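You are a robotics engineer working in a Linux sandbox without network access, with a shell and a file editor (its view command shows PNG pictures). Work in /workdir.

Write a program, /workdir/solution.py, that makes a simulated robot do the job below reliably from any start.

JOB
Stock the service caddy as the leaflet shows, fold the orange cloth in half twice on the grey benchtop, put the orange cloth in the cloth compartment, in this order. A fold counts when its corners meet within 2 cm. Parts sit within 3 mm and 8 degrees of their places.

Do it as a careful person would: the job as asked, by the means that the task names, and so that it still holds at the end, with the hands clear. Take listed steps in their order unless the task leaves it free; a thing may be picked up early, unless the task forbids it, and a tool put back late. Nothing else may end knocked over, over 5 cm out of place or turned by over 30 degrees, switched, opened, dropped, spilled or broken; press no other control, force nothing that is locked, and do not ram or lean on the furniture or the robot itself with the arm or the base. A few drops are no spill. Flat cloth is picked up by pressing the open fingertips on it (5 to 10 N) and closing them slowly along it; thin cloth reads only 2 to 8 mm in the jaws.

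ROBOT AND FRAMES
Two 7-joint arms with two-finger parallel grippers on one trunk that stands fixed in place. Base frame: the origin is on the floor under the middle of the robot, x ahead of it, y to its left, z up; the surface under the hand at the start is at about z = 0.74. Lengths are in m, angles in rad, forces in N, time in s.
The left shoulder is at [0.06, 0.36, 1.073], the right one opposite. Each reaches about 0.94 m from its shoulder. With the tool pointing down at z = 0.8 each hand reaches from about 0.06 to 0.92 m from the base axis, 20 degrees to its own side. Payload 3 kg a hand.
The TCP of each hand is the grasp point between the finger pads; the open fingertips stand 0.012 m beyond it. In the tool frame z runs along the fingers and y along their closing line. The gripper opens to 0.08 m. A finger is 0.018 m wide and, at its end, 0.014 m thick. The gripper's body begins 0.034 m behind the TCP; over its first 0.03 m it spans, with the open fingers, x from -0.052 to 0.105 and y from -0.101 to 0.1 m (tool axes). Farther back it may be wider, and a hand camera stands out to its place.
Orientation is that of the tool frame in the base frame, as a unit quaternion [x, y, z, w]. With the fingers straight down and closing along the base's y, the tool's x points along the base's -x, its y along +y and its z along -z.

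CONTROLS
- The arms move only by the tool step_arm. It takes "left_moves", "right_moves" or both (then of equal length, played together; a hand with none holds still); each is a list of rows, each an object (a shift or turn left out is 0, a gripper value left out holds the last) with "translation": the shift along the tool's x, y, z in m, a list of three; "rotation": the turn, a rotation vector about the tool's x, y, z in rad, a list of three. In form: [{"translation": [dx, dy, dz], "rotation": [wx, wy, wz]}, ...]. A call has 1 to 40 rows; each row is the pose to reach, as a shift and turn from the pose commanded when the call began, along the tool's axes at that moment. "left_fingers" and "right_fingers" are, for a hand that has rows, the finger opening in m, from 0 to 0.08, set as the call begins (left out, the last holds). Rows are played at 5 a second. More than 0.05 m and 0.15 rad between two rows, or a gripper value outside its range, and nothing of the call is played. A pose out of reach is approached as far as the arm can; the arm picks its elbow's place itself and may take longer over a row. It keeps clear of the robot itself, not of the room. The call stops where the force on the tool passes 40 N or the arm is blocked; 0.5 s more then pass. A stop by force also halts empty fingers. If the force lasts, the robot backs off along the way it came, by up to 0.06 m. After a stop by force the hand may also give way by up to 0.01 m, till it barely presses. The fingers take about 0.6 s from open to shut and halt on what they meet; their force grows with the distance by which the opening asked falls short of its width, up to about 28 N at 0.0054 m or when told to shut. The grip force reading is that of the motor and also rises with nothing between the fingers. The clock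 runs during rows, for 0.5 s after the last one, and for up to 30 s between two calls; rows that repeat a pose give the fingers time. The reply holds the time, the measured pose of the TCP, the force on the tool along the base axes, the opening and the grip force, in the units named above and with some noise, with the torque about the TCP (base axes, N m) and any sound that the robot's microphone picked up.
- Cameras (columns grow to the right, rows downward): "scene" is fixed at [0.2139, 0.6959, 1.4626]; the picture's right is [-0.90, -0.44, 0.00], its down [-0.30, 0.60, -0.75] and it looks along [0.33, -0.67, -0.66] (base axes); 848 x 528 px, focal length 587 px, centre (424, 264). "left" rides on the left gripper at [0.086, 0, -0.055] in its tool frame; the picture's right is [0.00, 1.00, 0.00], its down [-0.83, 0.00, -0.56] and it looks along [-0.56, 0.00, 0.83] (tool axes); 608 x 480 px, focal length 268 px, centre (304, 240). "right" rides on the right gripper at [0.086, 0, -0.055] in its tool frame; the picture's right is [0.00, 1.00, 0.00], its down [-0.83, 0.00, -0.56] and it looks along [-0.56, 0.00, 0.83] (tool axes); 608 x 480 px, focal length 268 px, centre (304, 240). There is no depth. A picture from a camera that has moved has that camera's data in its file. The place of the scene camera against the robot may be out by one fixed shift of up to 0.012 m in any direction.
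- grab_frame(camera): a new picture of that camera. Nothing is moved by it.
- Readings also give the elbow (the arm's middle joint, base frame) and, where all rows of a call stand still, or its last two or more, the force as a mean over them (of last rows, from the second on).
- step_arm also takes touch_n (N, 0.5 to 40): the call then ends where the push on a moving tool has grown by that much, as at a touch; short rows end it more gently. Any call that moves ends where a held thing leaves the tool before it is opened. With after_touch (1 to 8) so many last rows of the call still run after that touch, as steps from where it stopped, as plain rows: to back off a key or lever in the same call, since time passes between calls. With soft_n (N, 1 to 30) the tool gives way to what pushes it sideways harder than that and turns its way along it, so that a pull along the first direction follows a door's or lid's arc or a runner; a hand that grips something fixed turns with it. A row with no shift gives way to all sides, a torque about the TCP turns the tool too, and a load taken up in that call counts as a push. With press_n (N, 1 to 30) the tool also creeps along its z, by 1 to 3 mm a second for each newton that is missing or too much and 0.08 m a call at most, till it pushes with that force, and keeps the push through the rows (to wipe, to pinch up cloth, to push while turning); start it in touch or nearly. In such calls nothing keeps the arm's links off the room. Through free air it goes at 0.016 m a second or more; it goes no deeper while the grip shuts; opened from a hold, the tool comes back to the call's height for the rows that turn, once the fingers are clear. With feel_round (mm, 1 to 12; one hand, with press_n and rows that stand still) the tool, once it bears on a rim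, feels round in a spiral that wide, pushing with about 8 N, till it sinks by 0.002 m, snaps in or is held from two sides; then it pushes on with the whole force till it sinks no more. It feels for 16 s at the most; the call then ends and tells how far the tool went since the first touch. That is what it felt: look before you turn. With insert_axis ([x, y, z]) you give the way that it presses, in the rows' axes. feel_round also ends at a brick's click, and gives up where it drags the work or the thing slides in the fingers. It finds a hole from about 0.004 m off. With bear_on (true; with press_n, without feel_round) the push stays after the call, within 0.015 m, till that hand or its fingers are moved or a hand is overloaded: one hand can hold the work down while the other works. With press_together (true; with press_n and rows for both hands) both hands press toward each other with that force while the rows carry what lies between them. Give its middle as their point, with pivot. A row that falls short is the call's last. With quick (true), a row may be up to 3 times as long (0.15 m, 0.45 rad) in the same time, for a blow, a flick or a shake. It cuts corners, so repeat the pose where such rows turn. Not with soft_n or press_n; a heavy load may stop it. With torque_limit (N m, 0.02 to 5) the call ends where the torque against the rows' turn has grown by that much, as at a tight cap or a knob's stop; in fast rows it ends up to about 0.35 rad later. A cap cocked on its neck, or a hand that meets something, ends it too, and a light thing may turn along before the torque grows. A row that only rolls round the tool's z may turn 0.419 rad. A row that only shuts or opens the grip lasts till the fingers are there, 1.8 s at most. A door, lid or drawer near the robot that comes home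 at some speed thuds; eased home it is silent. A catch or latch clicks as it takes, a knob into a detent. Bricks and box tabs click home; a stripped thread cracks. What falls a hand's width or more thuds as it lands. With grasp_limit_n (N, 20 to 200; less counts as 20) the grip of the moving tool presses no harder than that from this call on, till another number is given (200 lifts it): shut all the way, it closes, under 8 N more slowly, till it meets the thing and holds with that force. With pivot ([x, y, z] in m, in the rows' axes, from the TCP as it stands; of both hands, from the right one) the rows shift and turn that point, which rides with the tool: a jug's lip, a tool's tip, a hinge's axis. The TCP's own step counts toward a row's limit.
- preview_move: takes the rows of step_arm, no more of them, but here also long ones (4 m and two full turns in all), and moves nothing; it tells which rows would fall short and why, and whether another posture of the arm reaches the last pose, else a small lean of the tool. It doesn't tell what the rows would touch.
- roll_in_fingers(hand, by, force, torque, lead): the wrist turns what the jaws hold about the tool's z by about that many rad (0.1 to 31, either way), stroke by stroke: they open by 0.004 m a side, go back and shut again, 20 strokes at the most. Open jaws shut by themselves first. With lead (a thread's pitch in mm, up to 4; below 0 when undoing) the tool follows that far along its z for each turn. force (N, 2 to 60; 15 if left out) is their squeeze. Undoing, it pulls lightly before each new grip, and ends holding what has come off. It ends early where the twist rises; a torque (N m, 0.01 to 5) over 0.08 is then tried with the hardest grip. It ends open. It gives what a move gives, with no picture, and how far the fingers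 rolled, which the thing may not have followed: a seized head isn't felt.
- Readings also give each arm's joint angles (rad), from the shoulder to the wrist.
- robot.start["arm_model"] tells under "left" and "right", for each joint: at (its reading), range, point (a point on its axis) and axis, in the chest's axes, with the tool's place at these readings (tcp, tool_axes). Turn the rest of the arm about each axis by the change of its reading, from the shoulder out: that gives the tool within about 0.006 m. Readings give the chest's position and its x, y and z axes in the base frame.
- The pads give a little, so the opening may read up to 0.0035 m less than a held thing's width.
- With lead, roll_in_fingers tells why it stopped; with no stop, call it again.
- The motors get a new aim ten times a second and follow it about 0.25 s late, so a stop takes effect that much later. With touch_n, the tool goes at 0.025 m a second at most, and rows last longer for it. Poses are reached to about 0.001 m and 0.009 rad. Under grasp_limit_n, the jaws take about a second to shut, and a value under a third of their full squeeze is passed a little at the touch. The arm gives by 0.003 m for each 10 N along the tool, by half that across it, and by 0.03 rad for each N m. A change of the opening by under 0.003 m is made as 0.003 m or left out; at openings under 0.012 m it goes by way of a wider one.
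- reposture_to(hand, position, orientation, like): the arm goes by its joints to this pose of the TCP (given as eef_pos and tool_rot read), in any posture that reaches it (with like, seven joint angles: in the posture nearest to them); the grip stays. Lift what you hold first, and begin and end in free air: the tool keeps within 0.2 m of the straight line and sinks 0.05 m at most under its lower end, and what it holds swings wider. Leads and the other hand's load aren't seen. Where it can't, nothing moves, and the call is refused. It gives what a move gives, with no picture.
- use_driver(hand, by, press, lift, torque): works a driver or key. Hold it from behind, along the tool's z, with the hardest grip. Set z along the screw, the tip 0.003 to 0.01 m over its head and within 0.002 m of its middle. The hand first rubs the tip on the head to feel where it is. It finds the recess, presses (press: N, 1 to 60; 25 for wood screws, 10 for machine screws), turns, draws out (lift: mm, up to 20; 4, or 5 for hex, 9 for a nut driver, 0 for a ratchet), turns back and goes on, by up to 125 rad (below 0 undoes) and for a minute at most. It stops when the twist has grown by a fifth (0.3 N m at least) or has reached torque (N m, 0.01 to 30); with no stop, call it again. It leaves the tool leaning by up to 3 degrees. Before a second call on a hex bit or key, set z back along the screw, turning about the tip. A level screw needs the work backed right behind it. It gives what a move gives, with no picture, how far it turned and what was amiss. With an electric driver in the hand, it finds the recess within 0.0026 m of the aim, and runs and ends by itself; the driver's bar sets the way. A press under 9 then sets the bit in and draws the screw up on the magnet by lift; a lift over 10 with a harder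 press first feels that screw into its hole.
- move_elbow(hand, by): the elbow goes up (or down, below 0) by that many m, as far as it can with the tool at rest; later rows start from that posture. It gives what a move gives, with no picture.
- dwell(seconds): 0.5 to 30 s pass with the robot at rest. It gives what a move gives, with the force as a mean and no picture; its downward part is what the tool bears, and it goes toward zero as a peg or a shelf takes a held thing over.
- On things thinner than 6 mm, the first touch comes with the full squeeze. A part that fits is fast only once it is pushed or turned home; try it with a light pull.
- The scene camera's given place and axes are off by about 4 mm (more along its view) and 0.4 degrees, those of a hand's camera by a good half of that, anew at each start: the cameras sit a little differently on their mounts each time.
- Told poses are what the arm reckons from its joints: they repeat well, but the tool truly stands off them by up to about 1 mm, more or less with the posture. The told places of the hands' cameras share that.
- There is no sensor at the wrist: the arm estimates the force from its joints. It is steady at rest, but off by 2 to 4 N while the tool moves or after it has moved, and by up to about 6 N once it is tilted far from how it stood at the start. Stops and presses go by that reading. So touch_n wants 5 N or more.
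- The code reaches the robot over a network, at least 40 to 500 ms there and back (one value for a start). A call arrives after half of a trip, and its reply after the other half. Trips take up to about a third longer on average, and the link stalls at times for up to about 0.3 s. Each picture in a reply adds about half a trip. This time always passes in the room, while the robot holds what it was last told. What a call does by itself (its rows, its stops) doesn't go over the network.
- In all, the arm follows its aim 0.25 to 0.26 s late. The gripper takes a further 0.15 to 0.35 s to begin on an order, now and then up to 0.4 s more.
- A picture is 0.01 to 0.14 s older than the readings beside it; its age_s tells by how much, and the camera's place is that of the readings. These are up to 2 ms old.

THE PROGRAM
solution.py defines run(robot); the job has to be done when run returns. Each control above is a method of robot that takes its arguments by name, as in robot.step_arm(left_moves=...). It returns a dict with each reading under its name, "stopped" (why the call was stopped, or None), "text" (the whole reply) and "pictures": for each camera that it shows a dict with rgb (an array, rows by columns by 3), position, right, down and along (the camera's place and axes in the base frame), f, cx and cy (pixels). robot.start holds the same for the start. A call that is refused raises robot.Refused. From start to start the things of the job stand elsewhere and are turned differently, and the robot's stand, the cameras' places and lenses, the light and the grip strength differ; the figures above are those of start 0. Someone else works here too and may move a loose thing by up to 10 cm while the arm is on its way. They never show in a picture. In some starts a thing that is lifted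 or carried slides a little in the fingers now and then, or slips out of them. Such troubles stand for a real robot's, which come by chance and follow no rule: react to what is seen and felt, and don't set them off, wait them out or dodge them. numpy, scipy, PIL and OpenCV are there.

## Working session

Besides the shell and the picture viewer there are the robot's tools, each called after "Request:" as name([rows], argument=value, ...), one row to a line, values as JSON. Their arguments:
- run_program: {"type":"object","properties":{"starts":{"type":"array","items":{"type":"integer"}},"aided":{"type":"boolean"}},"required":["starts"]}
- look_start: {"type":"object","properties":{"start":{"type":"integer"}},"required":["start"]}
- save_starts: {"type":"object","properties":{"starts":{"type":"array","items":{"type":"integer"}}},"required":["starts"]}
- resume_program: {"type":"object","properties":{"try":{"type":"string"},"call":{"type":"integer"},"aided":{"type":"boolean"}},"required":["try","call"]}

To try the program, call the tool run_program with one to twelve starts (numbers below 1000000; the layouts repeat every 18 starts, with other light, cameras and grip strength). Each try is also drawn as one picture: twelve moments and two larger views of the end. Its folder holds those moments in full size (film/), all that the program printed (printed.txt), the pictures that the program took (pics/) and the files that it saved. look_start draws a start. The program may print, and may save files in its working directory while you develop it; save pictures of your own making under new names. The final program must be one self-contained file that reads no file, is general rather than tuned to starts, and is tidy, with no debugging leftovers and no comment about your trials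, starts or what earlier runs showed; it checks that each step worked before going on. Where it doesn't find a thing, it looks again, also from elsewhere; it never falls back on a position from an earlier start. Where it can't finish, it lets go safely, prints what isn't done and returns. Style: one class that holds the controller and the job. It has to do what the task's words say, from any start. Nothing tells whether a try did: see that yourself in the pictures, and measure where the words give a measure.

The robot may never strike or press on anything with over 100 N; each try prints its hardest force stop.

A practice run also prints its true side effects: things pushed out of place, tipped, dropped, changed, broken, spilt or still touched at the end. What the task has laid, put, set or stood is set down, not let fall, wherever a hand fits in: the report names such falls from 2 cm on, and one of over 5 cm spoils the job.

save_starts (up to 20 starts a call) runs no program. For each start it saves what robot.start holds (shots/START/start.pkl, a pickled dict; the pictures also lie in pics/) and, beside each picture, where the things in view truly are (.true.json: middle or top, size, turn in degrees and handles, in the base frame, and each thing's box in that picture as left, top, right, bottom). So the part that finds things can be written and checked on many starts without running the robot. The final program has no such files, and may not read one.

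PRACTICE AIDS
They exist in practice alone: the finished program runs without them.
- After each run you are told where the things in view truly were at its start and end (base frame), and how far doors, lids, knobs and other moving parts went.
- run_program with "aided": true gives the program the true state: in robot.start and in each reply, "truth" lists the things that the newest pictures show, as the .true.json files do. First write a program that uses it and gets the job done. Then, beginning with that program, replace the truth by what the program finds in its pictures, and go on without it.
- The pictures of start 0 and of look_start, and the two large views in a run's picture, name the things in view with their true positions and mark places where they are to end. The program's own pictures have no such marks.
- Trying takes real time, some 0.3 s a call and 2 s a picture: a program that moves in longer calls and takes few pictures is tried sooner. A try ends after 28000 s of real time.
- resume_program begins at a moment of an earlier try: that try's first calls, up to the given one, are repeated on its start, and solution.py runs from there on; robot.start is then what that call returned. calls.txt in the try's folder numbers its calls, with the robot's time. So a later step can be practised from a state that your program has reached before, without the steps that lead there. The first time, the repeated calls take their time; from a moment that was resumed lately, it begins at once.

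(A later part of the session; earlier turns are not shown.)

```bash
cd /workdir; cat src/f_cloth.py
```

```text
    # ------------------------------------------------------------ handling the cloth

    def free_top(self):
        """The corners (near right, far left) of the benchtop between its edges, the leaflet and the caddy."""
        foot = carry(self.leaflet, lattice([0], [-LEAFLET_WIDTH / 2, LEAFLET_WIDTH / 2], [0]))[:, 0].mean()
        right = carry(self.caddy, rectangle(CADDY_SIZE))[:, 1].max()
        near, left, _ = carry(self.bench, [-BENCH_SIZE[0] / 2, BENCH_SIZE[1] / 2, 0])
        return np.array([near, right]), np.array([min(foot, near + 0.42), left])

    def over(self, spot, height=0.0):
        """The TCP's place when the fingertips are this high over a spot of the bench."""
        return np.r_[spot[:2], self.table + FINGERTIP + height]

    def aloof(self, poses):
        """Poses above these, from which the hands come to them and to which they withdraw."""
        aside = 0.08 * (len(poses) - 1)
        return kept_apart({hand: pose_at(self.over(pose[:2] + [0, SIDE[hand] * aside], 0.16), pose[3])
                           for hand, pose in poses.items()})

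    def passable(self, stops):
        """Whether the hands can go through these poses without coming near the room or each other."""
        for a, b in zip(stops, stops[1:]):
            count = max(steps_between(a[hand], b[hand], 0.03, 0.25) for hand in a)
            tracks = {hand: np.linspace(a[hand], b[hand], count + 1)[1:] for hand in a}
            if any(self.clearance(hand, track, PINCH, "cloth", True) < 0.005 for hand, track in tracks.items()):
                return False
            if len(a) > 1 and any(arms_gap(dict(zip(tracks, poses))) < 0.02 for poses in zip(*tracks.values())):
                return False
        return True

    def follow(self, stops, step=0.04, **options):
        """Take the hands through a list of poses by hand. True if they arrive."""
        return (self.move({hand: [stop[hand] for stop in stops] for hand in stops[0]}, step, **options)
                and all(self.near(hand, pose, 0.008) for hand, pose in stops[-1].items()))

    def outline(self, views):
        """The outline of the orange patch that the views show on the benchtop; None if there is none."""
        low, high = self.free_top()
        axes = [np.arange(a, b, 0.001) for a, b in zip(low - [0.02, 0.24], high + [0.1, 0.02])]
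        spots = lattice(*axes, [self.table + 0.002])
        shown = np.fmin.reduce([sample(likeness(view, "orange"), pixels(view, spots)) for view in views])
        self.views = views
        return traced(shown.reshape(len(axes[0]), -1) > 0.5, spots[0, :2], 0.001)

    def see_cloth(self):
        """The outline of the cloth as both hands see it from above."""
        low, high = self.free_top()
        goals = {hand: viewing(np.r_[(low + high) / 2 + [0, SIDE[hand] * 0.16], self.table], 0.36, 0, -0.25) for hand in HANDS}
        risen = {hand: shifted(self.pose(hand), UP * max(0, self.table + 0.17 - self.pose(hand)[2])) for hand in HANDS}
        self.follow([risen, goals], grips={hand: PINCH for hand in HANDS})
        return self.outline([self.look(hand) for hand in HANDS])

    def pinch_options(self, hand, spot, yaw):
        """The ways to pinch at a spot that the room allows, the best first: upright and with this yaw."""
        reach, found = spot - SHOULDER[hand][:2], []
        for turn, pitch in itertools.product(np.arange(-8, 8) * math.pi / 8, (0, 0.2, 0.4, 0.55, -0.2, -0.35)):
            pose = tool_pose(hand, tool_place(pose_at(self.over(spot), yaw + turn, pitch)))
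            twist = SIDE[hand] * (pose[3] - 0.6 * heading(reach)) + 0.4
            tips = carry(tool_place(pose), np.vstack(fingers(PINCH, np.zeros((1, 3)))))
            if (abs(twist) < 1.9 and self.edge_distance(tips).min() > 0
                    and self.clearance(hand, [pose, shifted(pose, UP * 0.03)], PINCH, "cloth") > 0.008):
                cost = abs(wrap(turn, 0, math.pi)) + 2 * abs(pitch) + 0.3 * abs(twist) + 3 * np.linalg.norm(reach)
                found.append(Bag(hand=hand, pose=pose, cost=cost, balls=hand_balls(hand, pose)))
        return sorted(found, key=lambda option: option.cost)

    def pinch_poses(self, holds):
        """The best poses, by hand, to pinch the cloth at one or two spots; None if there are none."""
        choices = []
        for hands in itertools.permutations(HANDS, len(holds)):
            if sum(SIDE[hand] * spot[1] for hand, (spot, _) in zip(hands, holds)) > -0.04 or len(holds) == 1:
                choices += itertools.product(*[self.pinch_options(hand, *hold) for hand, hold in zip(hands, holds)])
        choices = (choice for choice in sorted(choices, key=lambda options: sum(option.cost for option in options))
                   if len(choice) == 1 or gap_between(choice[0].balls, choice[1].balls) > ELBOW_ROOM)
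        for choice in itertools.islice(choices, 8):
            poses = {option.hand: option.pose for option in choice}
            if self.passable([{hand: self.pose(hand) for hand in poses}, self.aloof(poses), lifted(poses, 0.03)]):
                return poses
        return None

    def pinch(self, poses, opening=PINCH):
        """Pinch the cloth up with these hands. If one of them misses it, all let go."""
        for hand in set(HANDS) - set(poses):
            self.park(hand)
        taken = self.follow([self.aloof(poses), lifted(poses, 0.03)], grips={hand: opening for hand in poses})
        for hand, pose in poses.items():
            taken = taken and (self.gather(hand, pose, opening) or self.gather(hand, pose, opening + 0.014))
        if not taken:
            self.release(list(poses))
        return taken

    def gather(self, hand, pose, opening):
        """Press the open fingertips on the cloth and close them along it. True if they hold it."""
        if abs(self.opening(hand) - opening) > 0.005:
            self.move({hand: [shifted(pose, UP * 0.03)]}, 0.015)
            self.grip({hand: opening}, 4)
        self.move({hand: [shifted(pose, UP * 0.003)]}, 0.005, touch_n=10)
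        self.grip({hand: opening}, 3, press_n=7)
        self.grip({hand: 0}, 2, press_n=7)
        if self.reading["stopped"]:
            self.grip({hand: 0})
        return 0.001 < self.opening(hand) < 0.015

    def release(self, hands, opening=PINCH):
        self.grip({hand: opening for hand in hands}, 4)
        poses = {hand: self.pose(hand) for hand in hands}
        self.follow([lifted(poses, 0.02), lifted(poses, 0.05), self.aloof(poses)])

    def lead(self, stops, step=0.025):
        """Take the held cloth through these poses. If that fails, it is put down over the bench."""
        hands = list(stops[0])
        if self.follow(stops, step) and all(self.opening(hand) > 0.0005 for hand in hands):
            return True
        low, high = self.free_top()
        poses = {hand: self.pose(hand) for hand in hands}
        middle = np.mean([pose[:2] for hand, pose in poses.items() if self.opening(hand) > 0.0005] or [low], axis=0)
        shift = np.clip(middle, low + 0.13, high - 0.13) - middle
        spots = {hand: np.clip(pose[:2] + shift, low + 0.03, high - 0.09) for hand, pose in poses.items()}
        self.follow([kept_apart({hand: pose_at(self.over(spots[hand], max(0.04, share * (pose[2] - self.table))), pose[3])
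                                 for hand, pose in poses.items()}) for share in (1, 0.5, 0)], 0.025)
        self.release(hands)
        return False

    def hang(self, hands, bulk, spot, length, yaw=None):
        """Peel the held cloth off the bench from over its bulk, till it hangs free over the spot."""
        start = {hand: self.pose(hand) for hand in hands}
        middle = np.mean([pose[:2] for pose in start.values()], axis=0)
        turn = wrap(math.pi / 2 - heading(start["left"] - start["right"])) if len(hands) > 1 else 0.0
        bulk = np.clip(bulk, *[corner + inset for corner, inset in zip(self.free_top(), (0.1, -0.1))])
        course = np.array([np.r_[middle, 0.02, 0], np.r_[(middle + bulk) / 2, 0.3 * length, 0.2],
                           np.r_[(middle + 3 * bulk) / 4, 0.6 * length, 0.5],
                           np.r_[(bulk + spot) / 2, 0.9 * length, 0.8], np.r_[spot, length, 1]])
        stops = [lifted(start, 0.02)]
        for x, y, height, share in subdivided(course, 3):
            poses = {}
            for hand, pose in start.items():
                goal = SIDE[hand] * np.clip(SIDE[hand] * (pose[3] + turn), -2.0, 0.9) if yaw is None else yaw
                offset = carry(place((x, y, 0), share * turn), np.r_[(pose[:2] - middle) * (1 - 0.03 * share), 0])
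                poses[hand] = pose_at(self.over(offset, height), pose[3] + share * (goal - pose[3]),
                                      *pose[4:] * max(0, 1 - 3 * share))
            stops.append(kept_apart(poses))
        return self.lead(stops + stops[-1:] * 6)

    def trail(self, hands, way, course):
        """Take the hands, as they stand to each other, this way through a course of (distance, height)."""
        start = {hand: self.pose(hand) for hand in hands}
        return self.lead([kept_apart({hand: pose_at(self.over(pose[:2] + distance * np.array(way), height), pose[3])
                                      for hand, pose in start.items()}) for distance, height in course], 0.02)

    def draw_out(self, hand, bulk):
        """Hang the cloth from one point and lay it along the bench: its lowest corner trails."""
        low, high = self.free_top()
        if (self.hang([hand], bulk, np.array([(low[0] + high[0]) / 2, low[1] + 0.04]), 0.395, -SIDE[hand] * 0.6) and
                self.trail([hand], (0, 1), ((0.055, 0.36), (0.13, 0.32), (0.3, 0.17), (0.45, 0.03), (0.49, 0.006)))):
            self.release([hand])

    def spread(self, plan, bulk):
        """Hang the cloth from two points of a hem and lay it down toward the robot.

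        If it hangs from its far corners and comes to lie square, it is folded instead. True if so.
        """
        low, high = self.free_top()
        far = cross(self.pose("left")[:2] - self.pose("right")[:2], bulk - self.pose("right")[:2]) > 0
        spot = np.array([min(high[0] - 0.05, low[0] + 0.36), np.clip(0, low[1] + 0.2, high[1] - 0.2)])
        more = 0.0 if plan.whole else 0.02
        if not (self.hang(HANDS, bulk, spot, 0.29 + more) and self.trail(HANDS, (-1, 0), np.add(HALF_LAY, (0, more)))):
            return False
        corners = self.trailing_corners(HANDS, (-1, 0), CLOTH_SIDE) if plan.whole and far else None
        if corners is not None:
            return self.fold_back({"left": HEM_INSET / CLOTH_SIDE, "right": 1 - HEM_INSET / CLOTH_SIDE}, corners, 0.005, PINCH)
        rest = min(0.11 + more, self.pose("left")[0] - low[0] - 0.025)
        if self.trail(HANDS, (-1, 0), ((0.55 * rest, 0.08), (0.9 * rest, 0.03), (rest, 0.006))):
            self.release(HANDS)
        return False

    def trailing_corners(self, hands, way, width):
        """The two corners of the edge that trails behind the hands; None unless it lies square."""
        middle = np.mean([self.pose(hand)[:2] for hand in hands], axis=0) - 0.175 * np.array(way)
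        rings = [self.outline([self.look(hand)]) for hand in hands]
        found = []
        for ring, side in ((rings[0], -1), (rings[-1], 1)):
            expected = middle + side * width / 2 * square_to(way)
            found += [corner.tip for corner in ([] if ring is None else corners_of(ring))
                      if np.linalg.norm(corner.tip - expected) < 0.04 and abs(corner.angle - math.pi / 2) < 0.4][:1]
        self.log("#", found)
        return np.array(found) if len(found) == 2 and abs(math.dist(*found) - width) < 0.016 else None

    def fold_back(self, shares, corners, height, opening):
        """Carry the held edge back onto the trailing one; each hand holds it at a share of its length."""
        way = -square_to(unit(corners[1] - corners[0]))
        turn = wrap(heading(way), 0, math.pi / 2)
        stops = [kept_apart({hand: pose_at(self.over(corners[0] + share * (corners[1] - corners[0]) + (distance + (opening - PINCH) / 2) * way,
                                                     height + rise), self.pose(hand)[3] + turn)
                             for hand, share in shares.items()}) for distance, rise in FOLD_ARC]
        if not self.lead(stops, 0.02):
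            return False
        self.release(list(shares), opening)
        return True

    def take_cloth(self, plans):
        """Pinch the cloth as the best plan that the room allows has it. Returns that plan, or None."""
        for plan in sorted(plans, key=lambda plan: -plan.merit - 0.1 * self.chance.normal()):
            poses = self.pinch_poses(plan.holds)
            if poses is not None:
                plan.hands = list(poses)
                self.log("PLAN", plan)
                return plan if self.pinch(poses) else None
        return None

    def shift_cloth(self):
        """Lift the cloth off whatever it may hide, and heap it up on the freest spot of the bench."""
        ring = self.see_cloth()
        plan = None if ring is None else self.take_cloth(tips_of(ring))
        if plan is None:
            return False
        (hand,), bulk, (low, high) = plan.hands, ring.mean(0), self.free_top()
        spots = block(np.r_[low + 0.13, self.table + 0.02], np.r_[high - [0.1, 0.13], self.table + 0.02], 0.01)
        spot = spots[np.argmax(np.minimum(self.room(spots), np.linalg.norm(spots[:, :2] - bulk, axis=1) - 0.09))]
        if self.hang([hand], bulk, bulk, 0.395, -SIDE[hand] * 0.6):
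            if self.trail([hand], spot[:2] - self.pose(hand)[:2], ((0, 0.45), (1, 0.45), (1, 0.25), (1, 0.05))):
                self.release([hand])
        self.mishap, self.refuted = True, []
        return True

    def fold_once(self):
        """Work the cloth open and fold it in half. Returns the corners of the oblong."""
        for _ in range(12):
            ring = self.see_cloth()
            if ring is None:
                continue
            oblong = oblong_of(ring, CLOTH_SIDE / 2, CLOTH_SIDE, 0.016)
            if oblong is not None:
                return oblong
            plan = self.take_cloth(hems_of(ring) + tips_of(ring))
            if plan and len(plan.hands) > 1:
                self.spread(plan, ring.mean(0))
            elif plan:
                self.draw_out(plan.hands[0], ring.mean(0))
        raise RuntimeError("the cloth could not be spread out and folded")

    def pinch_end(self, hand, ring, corners, share):
        """Pinch all layers of the folded cloth at its left edge, a share of the way from the far corner."""
        far, near = np.roll(corners, -np.argmax((corners + np.roll(corners, -1, 0))[:, 1]), 0)[:2]
        edge = ring[np.argmin(np.linalg.norm(ring - (far + share * (near - far)), axis=1))]
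        inward = square_to(unit(near - far))
        pose = pose_at(self.over(edge + 0.016 * inward), heading(far - near), 0, -0.06)
        return self.pinch({hand: pose}, PINCH)

    def fold_again(self, ring, corners):
        """Hang the oblong from its left end, lay half of it down, and carry that end back onto the other."""
        hand, middle = "right", corners.mean(0)
        if not (self.pinch_end(hand, ring, corners, 0.5) and self.hang([hand], middle, middle + [0, 0.1], 0.29, 0.0)
                and self.trail([hand], (0, -1), HALF_LAY)):
            return False
        trailing = self.trailing_corners([hand], (0, -1), CLOTH_SIDE / 2)
        if trailing is not None:
            return self.fold_back({hand: 0.5}, trailing, 0.008, PINCH)
        if self.trail([hand], (0, -1), ((0.06, 0.08), (0.1, 0.03), (0.11, 0.006))):
            self.release([hand])
        return False

    def stow(self, ring, corners):
        """Carry the folded cloth to its compartment by its open edge, and lay it in."""
        hand, middle = "right", corners.mean(0)
        goal = carry(self.caddy, np.r_[COMPARTMENT_MIDDLE, 0])[:2] + [0.02, 0.048]
        if not (self.pinch_end(hand, ring, corners, 0.35) and self.hang([hand], middle, middle, 0.2, 0.0)):
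            return False
        course = ((0.13, 0.2), (0.13, 0.2), (0.13, 0.15), (0.11, 0.12), (0.07, 0.085), (0.03, 0.04), (0, 0.012), (0, 0.012))
        if not self.lead([{hand: at_ease(hand, pose_at(self.over(goal - [0, before], height)))} for before, height in course], 0.02):
            return False
        self.release([hand], 0.03)
        return True
```

```bash
cd /workdir; cat src/c_see.py
```

```text
# ---------------------------------------------------------------- pictures

def project(camera, focal, points):
    local = (points - camera[:3, 3]) @ camera[:3, :3]
    return local[..., :2] / np.maximum(local[..., 2:], 0.01) * focal[0] + focal[1:]


def pixels(view, points):
    return project(view.camera, view.focal, np.asarray(points))


def ground(view, spots, z):
    """Where the lines of sight through these pixels meet the level z."""
    flat = (np.asarray(spots, float) - view.focal[1:]) / view.focal[0]
    rays = np.concatenate([flat, np.ones_like(flat[..., :1])], -1) @ view.camera[:3, :3].T
    return view.camera[:3, 3] + rays * (z - view.camera[2, 3]) / np.minimum(rays[..., 2:], -1e-3)


def sample(image, spots):
    """Image values at the given pixels; NaN outside the picture."""
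    flat = np.ascontiguousarray(spots, np.float32).reshape(-1, 2)
    grid = np.resize(flat, (len(flat) // 1024 + 1, 1024, 2))
    values = cv2.remap(image, grid, None, cv2.INTER_LINEAR, borderValue=(np.nan,) * 4)
    return values.reshape(-1, *image.shape[2:])[:len(flat)].reshape(spots.shape[:-1] + image.shape[2:])


def mean_seen(values, least=0.4):
    """The mean over the last axis without NaN; NaN where too few values are left."""
    seen = np.isfinite(values)
    mean = np.where(seen, values, 0).sum(-1) / np.maximum(seen.sum(-1), 1)
    return np.where(seen.sum(-1) > least * values.shape[-1], mean, np.nan)


def cover(view, points, margin=2):
    """A mask of the pixels that the convex hull of the points takes up."""
    mask = np.zeros(view.rgb.shape[:2], np.uint8)
    hull = cv2.convexHull(np.clip(pixels(view, points), -5000, 5000).round().astype(np.int32))
    cv2.fillConvexPoly(mask, hull, 1)
    cv2.polylines(mask, [hull], True, 1, 2 * margin + 1)
    return mask > 0


def without(view, bodies):
    """The view with the pixels blanked that these convex bodies hide."""
    rgb = view.rgb.copy()
    for points in bodies:
        rgb[cover(view, points)] = np.nan
    return Bag(**{**vars(view), "rgb": rgb, "maps": {}})


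def ramp(values, low, high):
    return np.clip((values - low) / (high - low), 0, 1)


def likeness(view, colour):
    """For each pixel, from 0 to 1, how well it has the named colour."""
    if colour not in view.maps:
        hue, saturation, value = cv2.split(cv2.cvtColor(np.nan_to_num(view.rgb), cv2.COLOR_RGB2HSV))
        if colour == "black":
            width = 2 * round(0.022 * view.focal[0] / max(0.1, view.camera[2, 3] - BENCH_HEIGHT - 0.03)) + 1
            around = cv2.morphologyEx(value, cv2.MORPH_CLOSE, np.ones((width, width))).clip(0.05, 1)
            darkest = cv2.erode(np.nan_to_num(view.rgb.max(2), nan=1), np.ones((width // 2, width // 2))) + 0.02
            fit = ramp(value / around, 0.78, 0.48) * ramp(value / darkest, 2.6, 1.6) * ramp(saturation * value, 0.14, 0.08)
        elif colour == "white":
            red, _, blue = cv2.split(np.nan_to_num(view.rgb) + 0.05)
            fit = ramp(red / blue, 1.025, 1.055) * ramp(saturation, 0.3, 0.15) * ramp(value, 0.4, 0.6)
        else:
            middle, tolerance, least = COLOURS[colour]
            fit = ramp(np.abs(wrap(hue, middle, 360) - middle), 1.25 * tolerance, 0.75 * tolerance)
            fit *= ramp(saturation, 0.75 * least, 1.25 * least) * ramp(value, 0.08, 0.16)
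        view.maps[colour] = np.where(np.isnan(view.rgb[..., 0]), np.nan, fit).astype(np.float32)
    return view.maps[colour]


def silhouette(view, matrix, shape, pitch):
    """Points on the outline of a convex solid in a view, and the outline's direction there."""
    spots = pixels(view, carry(matrix, shape.points)).astype(np.float32)
    ring = shape.points[cv2.convexHull(spots, returnPoints=False)[:, 0]]
    return along_ring(ring, pitch, 0.0012)


def depth_inside(view, matrix, shape, points):
    """How many pixels inside a solid's outline the points of the same thing appear."""
    hull = cv2.convexHull(pixels(view, carry(matrix, shape.points)).astype(np.float32))
    return np.array([cv2.pointPolygonTest(hull, tuple(p), True) for p in pixels(view, carry(matrix, points)).tolist()])


def sees_top(thing, view, matrix):
    return carry(np.linalg.inv(matrix), view.camera[:3, 3])[2] > thing.body.top


def part_outline(thing, view, matrix):
    points, directions = silhouette(view, matrix, thing.body, 0.002)
    if len(thing.solids) > 1:
        clear = depth_inside(view, matrix, thing.solids[1], points) < -1.5
        cap_points, cap_directions = silhouette(view, matrix, thing.solids[1], 0.002)
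        shown = sees_top(thing, view, matrix) | (depth_inside(view, matrix, thing.body, cap_points) < -1.5)
        points = np.vstack([points[clear], cap_points[shown]])
        directions = np.vstack([directions[clear], cap_directions[shown]])
    return points, directions


def telling(thing, matrix):
    """The solid by whose colour a part is known: a fallen bottle may hide its cap."""
    return thing.body if lies(matrix) else thing.key


def part_probes(thing, view, matrix):
    """Points that show the part's main colour, points around it that do not, and its cap."""
    key, top = telling(thing, matrix), thing.solids[-1]
    points, directions = silhouette(view, matrix, key, 0.004)
    middle = key.points.mean(0)
    sight = carry(np.linalg.inv(matrix), view.camera[:3, 3]) - middle
    outward = unit(np.cross(directions, sight))
    outward *= np.sign(((points - middle) * outward).sum(1, keepdims=True))
    inside = np.vstack([points - 0.002 * outward, (points[::2] + middle) / 2])
    cap = UP[None] * (top.bottom + 3 * top.top) / 4
    if top is not key and sees_top(thing, view, matrix):
        inside = inside[depth_inside(view, matrix, top, inside) < -0.5]
    elif top is key or depth_inside(view, matrix, key, cap)[0] > -1:
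        cap = cap[:0]
    return inside, points + 0.003 * outward, cap


def part_scores(thing, view, matrix, shifts):
    """How well a view shows the part at the given place, moved by each of the shifts."""
    def seen(points, colour):
        return mean_seen(sample(likeness(view, colour), pixels(view, carry(matrix, points) + shifts[:, None])))

    inside, outside, cap = part_probes(thing, view, matrix)
    shown, around = [seen(points, telling(thing, matrix).colour) for points in (inside, outside)]
    score = 0.5 * shown + 0.5 * np.minimum(1, shown / LABEL_FREE) - 1.2 * around
    if len(cap):
        score *= 0.8 + 0.2 * np.nan_to_num(seen(cap, thing.solids[-1].colour), nan=0.5)
    return score


def top_sign(thing, view, matrix):
    """How clearly a view shows the lid or label where this place has it: about 1 if so, 0 if not."""
    top, ring = thing.body.top, thing.body.ring
    if thing.round:
        normals, light, dark = unit(ring), top - LID - np.array([0.0015, 0.0025]), top - LID + np.array([0.0015, 0.0025])
    else:
        ring = lattice(np.array([-0.5, 0.5]), np.linspace(-0.3, 0.3, 7)) * thing.size
        normals, light, dark = np.sign(ring) * [1, 0], top * np.linspace(0.6, 0.82, 5), top * np.linspace(0.18, 0.4, 5)
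    eye = carry(np.linalg.inv(matrix), view.camera[:3, 3]) - UP * top / 2
    ring = ring[normals @ unit(eye)[:2] > 0.3]
    spots = [pixels(view, carry(matrix, np.c_[np.repeat(ring, len(z), 0), np.tile(z, len(ring))])) for z in (light, dark)]
    if thing.round:
        plain = np.min([sample(likeness(view, thing.key.colour), s) for s in spots], axis=0) > 0.5
        contrast = np.log(np.divide(*[sample(view.rgb, s[plain]).max(1) + 0.02 for s in spots])) / 0.2
    else:
        contrast = np.log(np.divide(*[sample(view.rgb, s).min(1) + 0.05 for s in spots]))
    return np.nanmedian(contrast) if np.isfinite(contrast).sum() > 3 else 0.0


def socket_outline(*_):
    rims = [along_ring(np.c_[s.ring + p.socket, np.full(len(s.ring), SOCKET_RIM)], 0.004)
            for p in PARTS for s in [solid("white", p.size[:2 - p.round] + 2 * SOCKET_WALL, 0, 0, 0)]]
    return np.vstack([r[0] for r in rims]), np.vstack([r[1] for r in rims])


def leaflet_outline(*_):
    (x0, z0), (x1, z1), y = LEAFLET_FOOT, LEAFLET_TOP, LEAFLET_WIDTH / 2
    return along_ring(np.array([[x0, y, z0], [x0, -y, z0], [x1, -y, z1], [x1, y, z1]]), 0.008)


def bench_outline(*_):
    """The free edges of the benchtop: the near one and the left one."""
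    points, directions = along_ring(rectangle(BENCH_SIZE), 0.01)
    free = (directions[:, 0] < -0.5) | (directions[:, 1] < -0.5)
    return points[free], directions[free]


def fit_edges(views, arrange, outline, spread, reaches, bright_inside=False, start=0.0):
    """Fit an outline to the edges in the views.

    arrange(state, view) gives the camera's place and the thing's place for a state, which
    is expected within spread of 0. Blur may swell the whole outline a little. Returns the
    state and the share of the outline in sight that lies on an edge, with short sides
    counting as much as long ones.
    """
    state, swell, share = np.zeros(len(spread)) + start, 0.0, 0.0
    for reach in reaches:
        found, in_sight, weights = [], [], []
        for view in views:
            camera, matrix = arrange(state, view)
            points, directions = outline(view, matrix)
            spots = project(camera, view.focal, carry(matrix, points))
            course = unit(project(camera, view.focal, carry(matrix, points + 1e-4 * directions)) - spots)
            normals = course[:, ::-1] * [-1, 1]
            offsets = np.arange(-reach - 0.75, reach + 0.8, 0.25)
            profile = np.sqrt(sample(view.rgb, spots[:, None] + normals[:, None] * offsets[:, None]))
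            change = profile[:, :-6] - profile[:, 6:]
            strength = change.sum(2) / math.sqrt(3) if bright_inside else np.linalg.norm(change, axis=2)
            offsets = offsets[3:-3]
            clear = np.isfinite(strength).all(1)
            strength = np.nan_to_num(strength)
            peaks = (strength[:, 1:-1] >= strength[:, :-2]) & (strength[:, 1:-1] >= strength[:, 2:])
            merit = peaks * strength[:, 1:-1] * np.exp(-0.5 * (offsets[1:-1] / reach) ** 2)
            good = clear & (merit.max(1) > 0.035)
            edges = spots + normals * offsets[1:-1][merit.argmax(1), None]
            found.append((view, points[good], edges[good], normals[good]))
            weight = clear.sum() / (8 + (np.maximum(normals @ normals[clear].T, 0) ** 8).sum(1))
            in_sight += list(weight[clear])
            weights += list(weight[good])
        if len(in_sight) < 12:
            return state, 0.0

        def misses(scaled):
            gaps = []
            for view, points, edges, normals in found:
                camera, matrix = arrange(scaled[1:] * spread, view)
                gaps.append(((project(camera, view.focal, carry(matrix, points)) - edges) * normals).sum(1))
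            return np.concatenate(gaps) + 0.15 * scaled[0]

        def cost(scaled):
            gaps = misses(scaled)
            return np.r_[np.sign(gaps) * reach / 3 * np.sqrt(np.log1p((3 * gaps / reach) ** 2)), scaled]

        scaled = least_squares(cost, np.r_[swell, state / spread], max_nfev=12).x
        state, swell = scaled[1:] * spread, scaled[0]
        share = np.dot(np.abs(misses(scaled)) < 1.0, weights) / sum(in_sight)
    return state, share


def refine(views, matrix, outline, spread, reaches, bright_inside=False, axes=None):
    """The place near the given one that fits best, and the share of its outline that is met.

    spread holds the expected shift and turn along and about the given axes (else the base's).
    """
    spread = np.asarray(spread, float)
    free = spread > 0
    pivot = place(matrix[:3, 3]) if axes is None else axes

    def moved(state):
        full = np.zeros(6)
        full[free] = state
        return pivot @ place(full[:3], full[3:]) @ np.linalg.inv(pivot) @ matrix

    state, share = fit_edges(views, lambda s, view: (view.camera, moved(s)), outline, spread[free], reaches,
                             bright_inside)
    return moved(state), share


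def distinct(scored, count, apart):
    """The best few of (score, place) pairs that lie apart from each other."""
    best = []
    for _, matrix in sorted(scored, key=lambda pair: -pair[0]):
        if len(best) < count and all(np.linalg.norm(matrix[:3, 3] - other[:3, 3]) > apart for other in best):
            best.append(matrix)
    return best


def sweep(views, feature, inside, outside, origins, yaws, count=1):
    """Among level places, those where the feature is highest inside as against outside."""
    scored = []
    images = [feature(view).astype(np.float32) for view in views]
    for yaw in yaws:
        turn = place((0, 0, 0), yaw)
        contrast = np.hstack([sample(image, pixels(view, carry(turn, inside) + origins[:, None]))
                              - sample(image, pixels(view, carry(turn, outside) + origins[:, None]))
                              for view, image in zip(views, images)])
        scores = np.nan_to_num(mean_seen(np.clip(contrast, -1, 1), 0.25), nan=-1)
        scored += [(scores[i], place(origins[i], yaw)) for i in np.argsort(-scores)[:20 * count]]
    return distinct(scored, count, 0.025)


# ---------------------------------------------------------------- the cloth's outline

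def traced(mask, origin, pitch):
    """The outline of the largest patch in a map, counter-clockwise, with a point every 2 mm."""
    rings = cv2.findContours(mask.astype(np.uint8), cv2.RETR_EXTERNAL, cv2.CHAIN_APPROX_NONE)[0]
    ring = max(rings, key=cv2.contourArea, default=np.zeros((0, 1, 2)))[:, 0, ::-1] * pitch + origin
    if len(ring) < 40:
        return None
    ring = gaussian_filter1d(ring[::1 if signed_area(ring) > 0 else -1], 1.5, axis=0, mode="wrap")
    length = np.r_[0, np.cumsum(np.linalg.norm(ring - np.roll(ring, -1, 0), axis=1))]
    marks = np.arange(0, length[-1], 0.002)
    return np.stack([np.interp(marks, length[:-1], values, period=length[-1]) for values in ring.T], 1)


def cross(a, b):
    return a[..., 0] * b[..., 1] - a[..., 1] * b[..., 0]


def square_to(way):
    """The direction a quarter turn to the left of this one."""
    return np.array([-way[1], way[0]])


def signed_area(ring):
    return cross(ring, np.roll(ring, -1, 0)).sum() / 2


def stretch_of(ring, first, last):
    return ring[np.arange(first, last + 1) % len(ring)]


def line_through(points):
    """The middle and direction of the line that fits the points, and their largest distance from it."""
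    middle = points.mean(0)
    direction = np.linalg.svd(points - middle, full_matrices=False)[2][0]
    direction *= np.sign(direction @ (points[-1] - points[0]) + 1e-9)
    return middle, direction, np.abs(cross(points - middle, direction)).max()


def corners_of(ring):
    """The outline's convex corners: index, tip, inner angle, the ways of both edges and the way inward."""
    ahead, behind = [unit(np.roll(ring, -k, 0) - ring) for k in (12, -12)]
    angles = np.arctan2(cross(ahead, behind), (ahead * behind).sum(1)) % (2 * math.pi)
    found = []
    for i in np.flatnonzero((angles < 2.4) & (angles == minimum_filter1d(angles, 21, mode="wrap"))):
        _, ahead, _ = line_through(stretch_of(ring, i + 4, i + 22))
        _, behind, _ = line_through(stretch_of(ring, i - 22, i - 4)[::-1])
        found.append(Bag(index=i, tip=ring[i], ahead=ahead, behind=behind, inward=unit(ahead + behind),
                         angle=math.atan2(cross(ahead, behind), ahead @ behind) % (2 * math.pi)))
    return found


def straight_run(ring, corner, way):
    """How many points of the outline run straight on from a corner, forward (1) or backward (-1)."""
    points = ring[(corner.index + way * np.arange(3, 170)) % len(ring)]
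    return next((n for n in range(12, len(points)) if line_through(points[:n])[2] > 0.006), len(points)) + 2


def hems_of(ring):
    """Pairs of spots to pinch on what looks like one hem, from a corner on, each with a merit."""
    corners, found = [c for c in corners_of(ring) if 1.05 < c.angle < 1.95], []
    openness = signed_area(ring) / CLOTH_SIDE**2
    for a, b in itertools.permutations(corners, 2):
        points = stretch_of(ring, a.index, a.index + (b.index - a.index) % len(ring))
        bulge = np.abs(cross(points - a.tip, unit(b.tip - a.tip))).max()
        short = CLOTH_SIDE - 0.006 - np.linalg.norm(a.tip - b.tip)
        misfit = max(short / 0.04, -short / 0.015) + bulge / 0.04 + abs(a.angle - 1.55) + abs(b.angle - 1.55)
        found.append(Bag(holds=[hem_hold(a, 1), hem_hold(b, -1)], whole=True, merit=2 + 1.4 * openness - misfit))
    for corner, way in itertools.product(corners, (1, -1)):
        run = straight_run(ring, corner, way)
        if 58 < run < 146 and openness > 0.3:
            merit = 0.6 + min(run, 110) / 110 - 1.5 * abs(corner.angle - 1.55)
            found += [Bag(holds=[hem_hold(corner, way), rim_hold(ring, corner.index + way * count)], whole=False,
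                          merit=merit + 0.001 * (count - 100)) for count in {min(run - 6, n) for n in (85, 100, 115)}]
    return [hem for hem in found if hem.merit > 0.9]


def oblong_of(ring, short, long, tolerance):
    """The outline's four corners, counter-clockwise, if it is an oblong of about this size; else None."""
    box = cv2.boxPoints(cv2.minAreaRect(ring.astype(np.float32)))
    box = box[::1 if signed_area(box) > 0 else -1]
    tips = ring[(ring @ unit(unit(box - np.roll(box, 1, 0)) + unit(box - np.roll(box, -1, 0))).T).argmax(0)]
    sides = np.sort(np.linalg.norm(tips - np.roll(tips, 1, 0), axis=1))
    diagonals = np.linalg.norm(tips[:2] - tips[2:], axis=1)
    misses = np.r_[sides - [short, short, long, long], diagonals - math.hypot(short, long)]
    return tips if np.abs(misses).max() < tolerance and signed_area(ring) > 0.93 * signed_area(tips) else None


def corner_hold(corner):
    """Where to pinch a corner, and the heading across which the fingers close best."""
    return corner.tip + 0.023 * corner.inward, heading(corner.inward)


def hem_hold(corner, way):
    """The same, for fingers that close square to the hem that runs on from the corner this way."""
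    return corner.tip + HEM_INSET * (corner.ahead + corner.behind), heading(corner.inward) - way * math.pi / 4


def rim_hold(ring, index):
    points = stretch_of(ring, index - 12, index + 12)
    chord = unit(points[-1] - points[0])
    return points[12] + HEM_INSET * square_to(chord), heading(chord)


def tips_of(ring):
    """Single spots to pinch, each with a merit: corners that are sharp and stick out come first."""
    middle = ring.mean(0)
    return ([Bag(holds=[corner_hold(c)], merit=0.3 - 0.5 * max(0.0, c.angle - 1.6) + 3 * np.linalg.norm(c.tip - middle))
             for c in corners_of(ring)] + [Bag(holds=[rim_hold(ring, i)], merit=-0.5) for i in range(0, len(ring), 30)])
```

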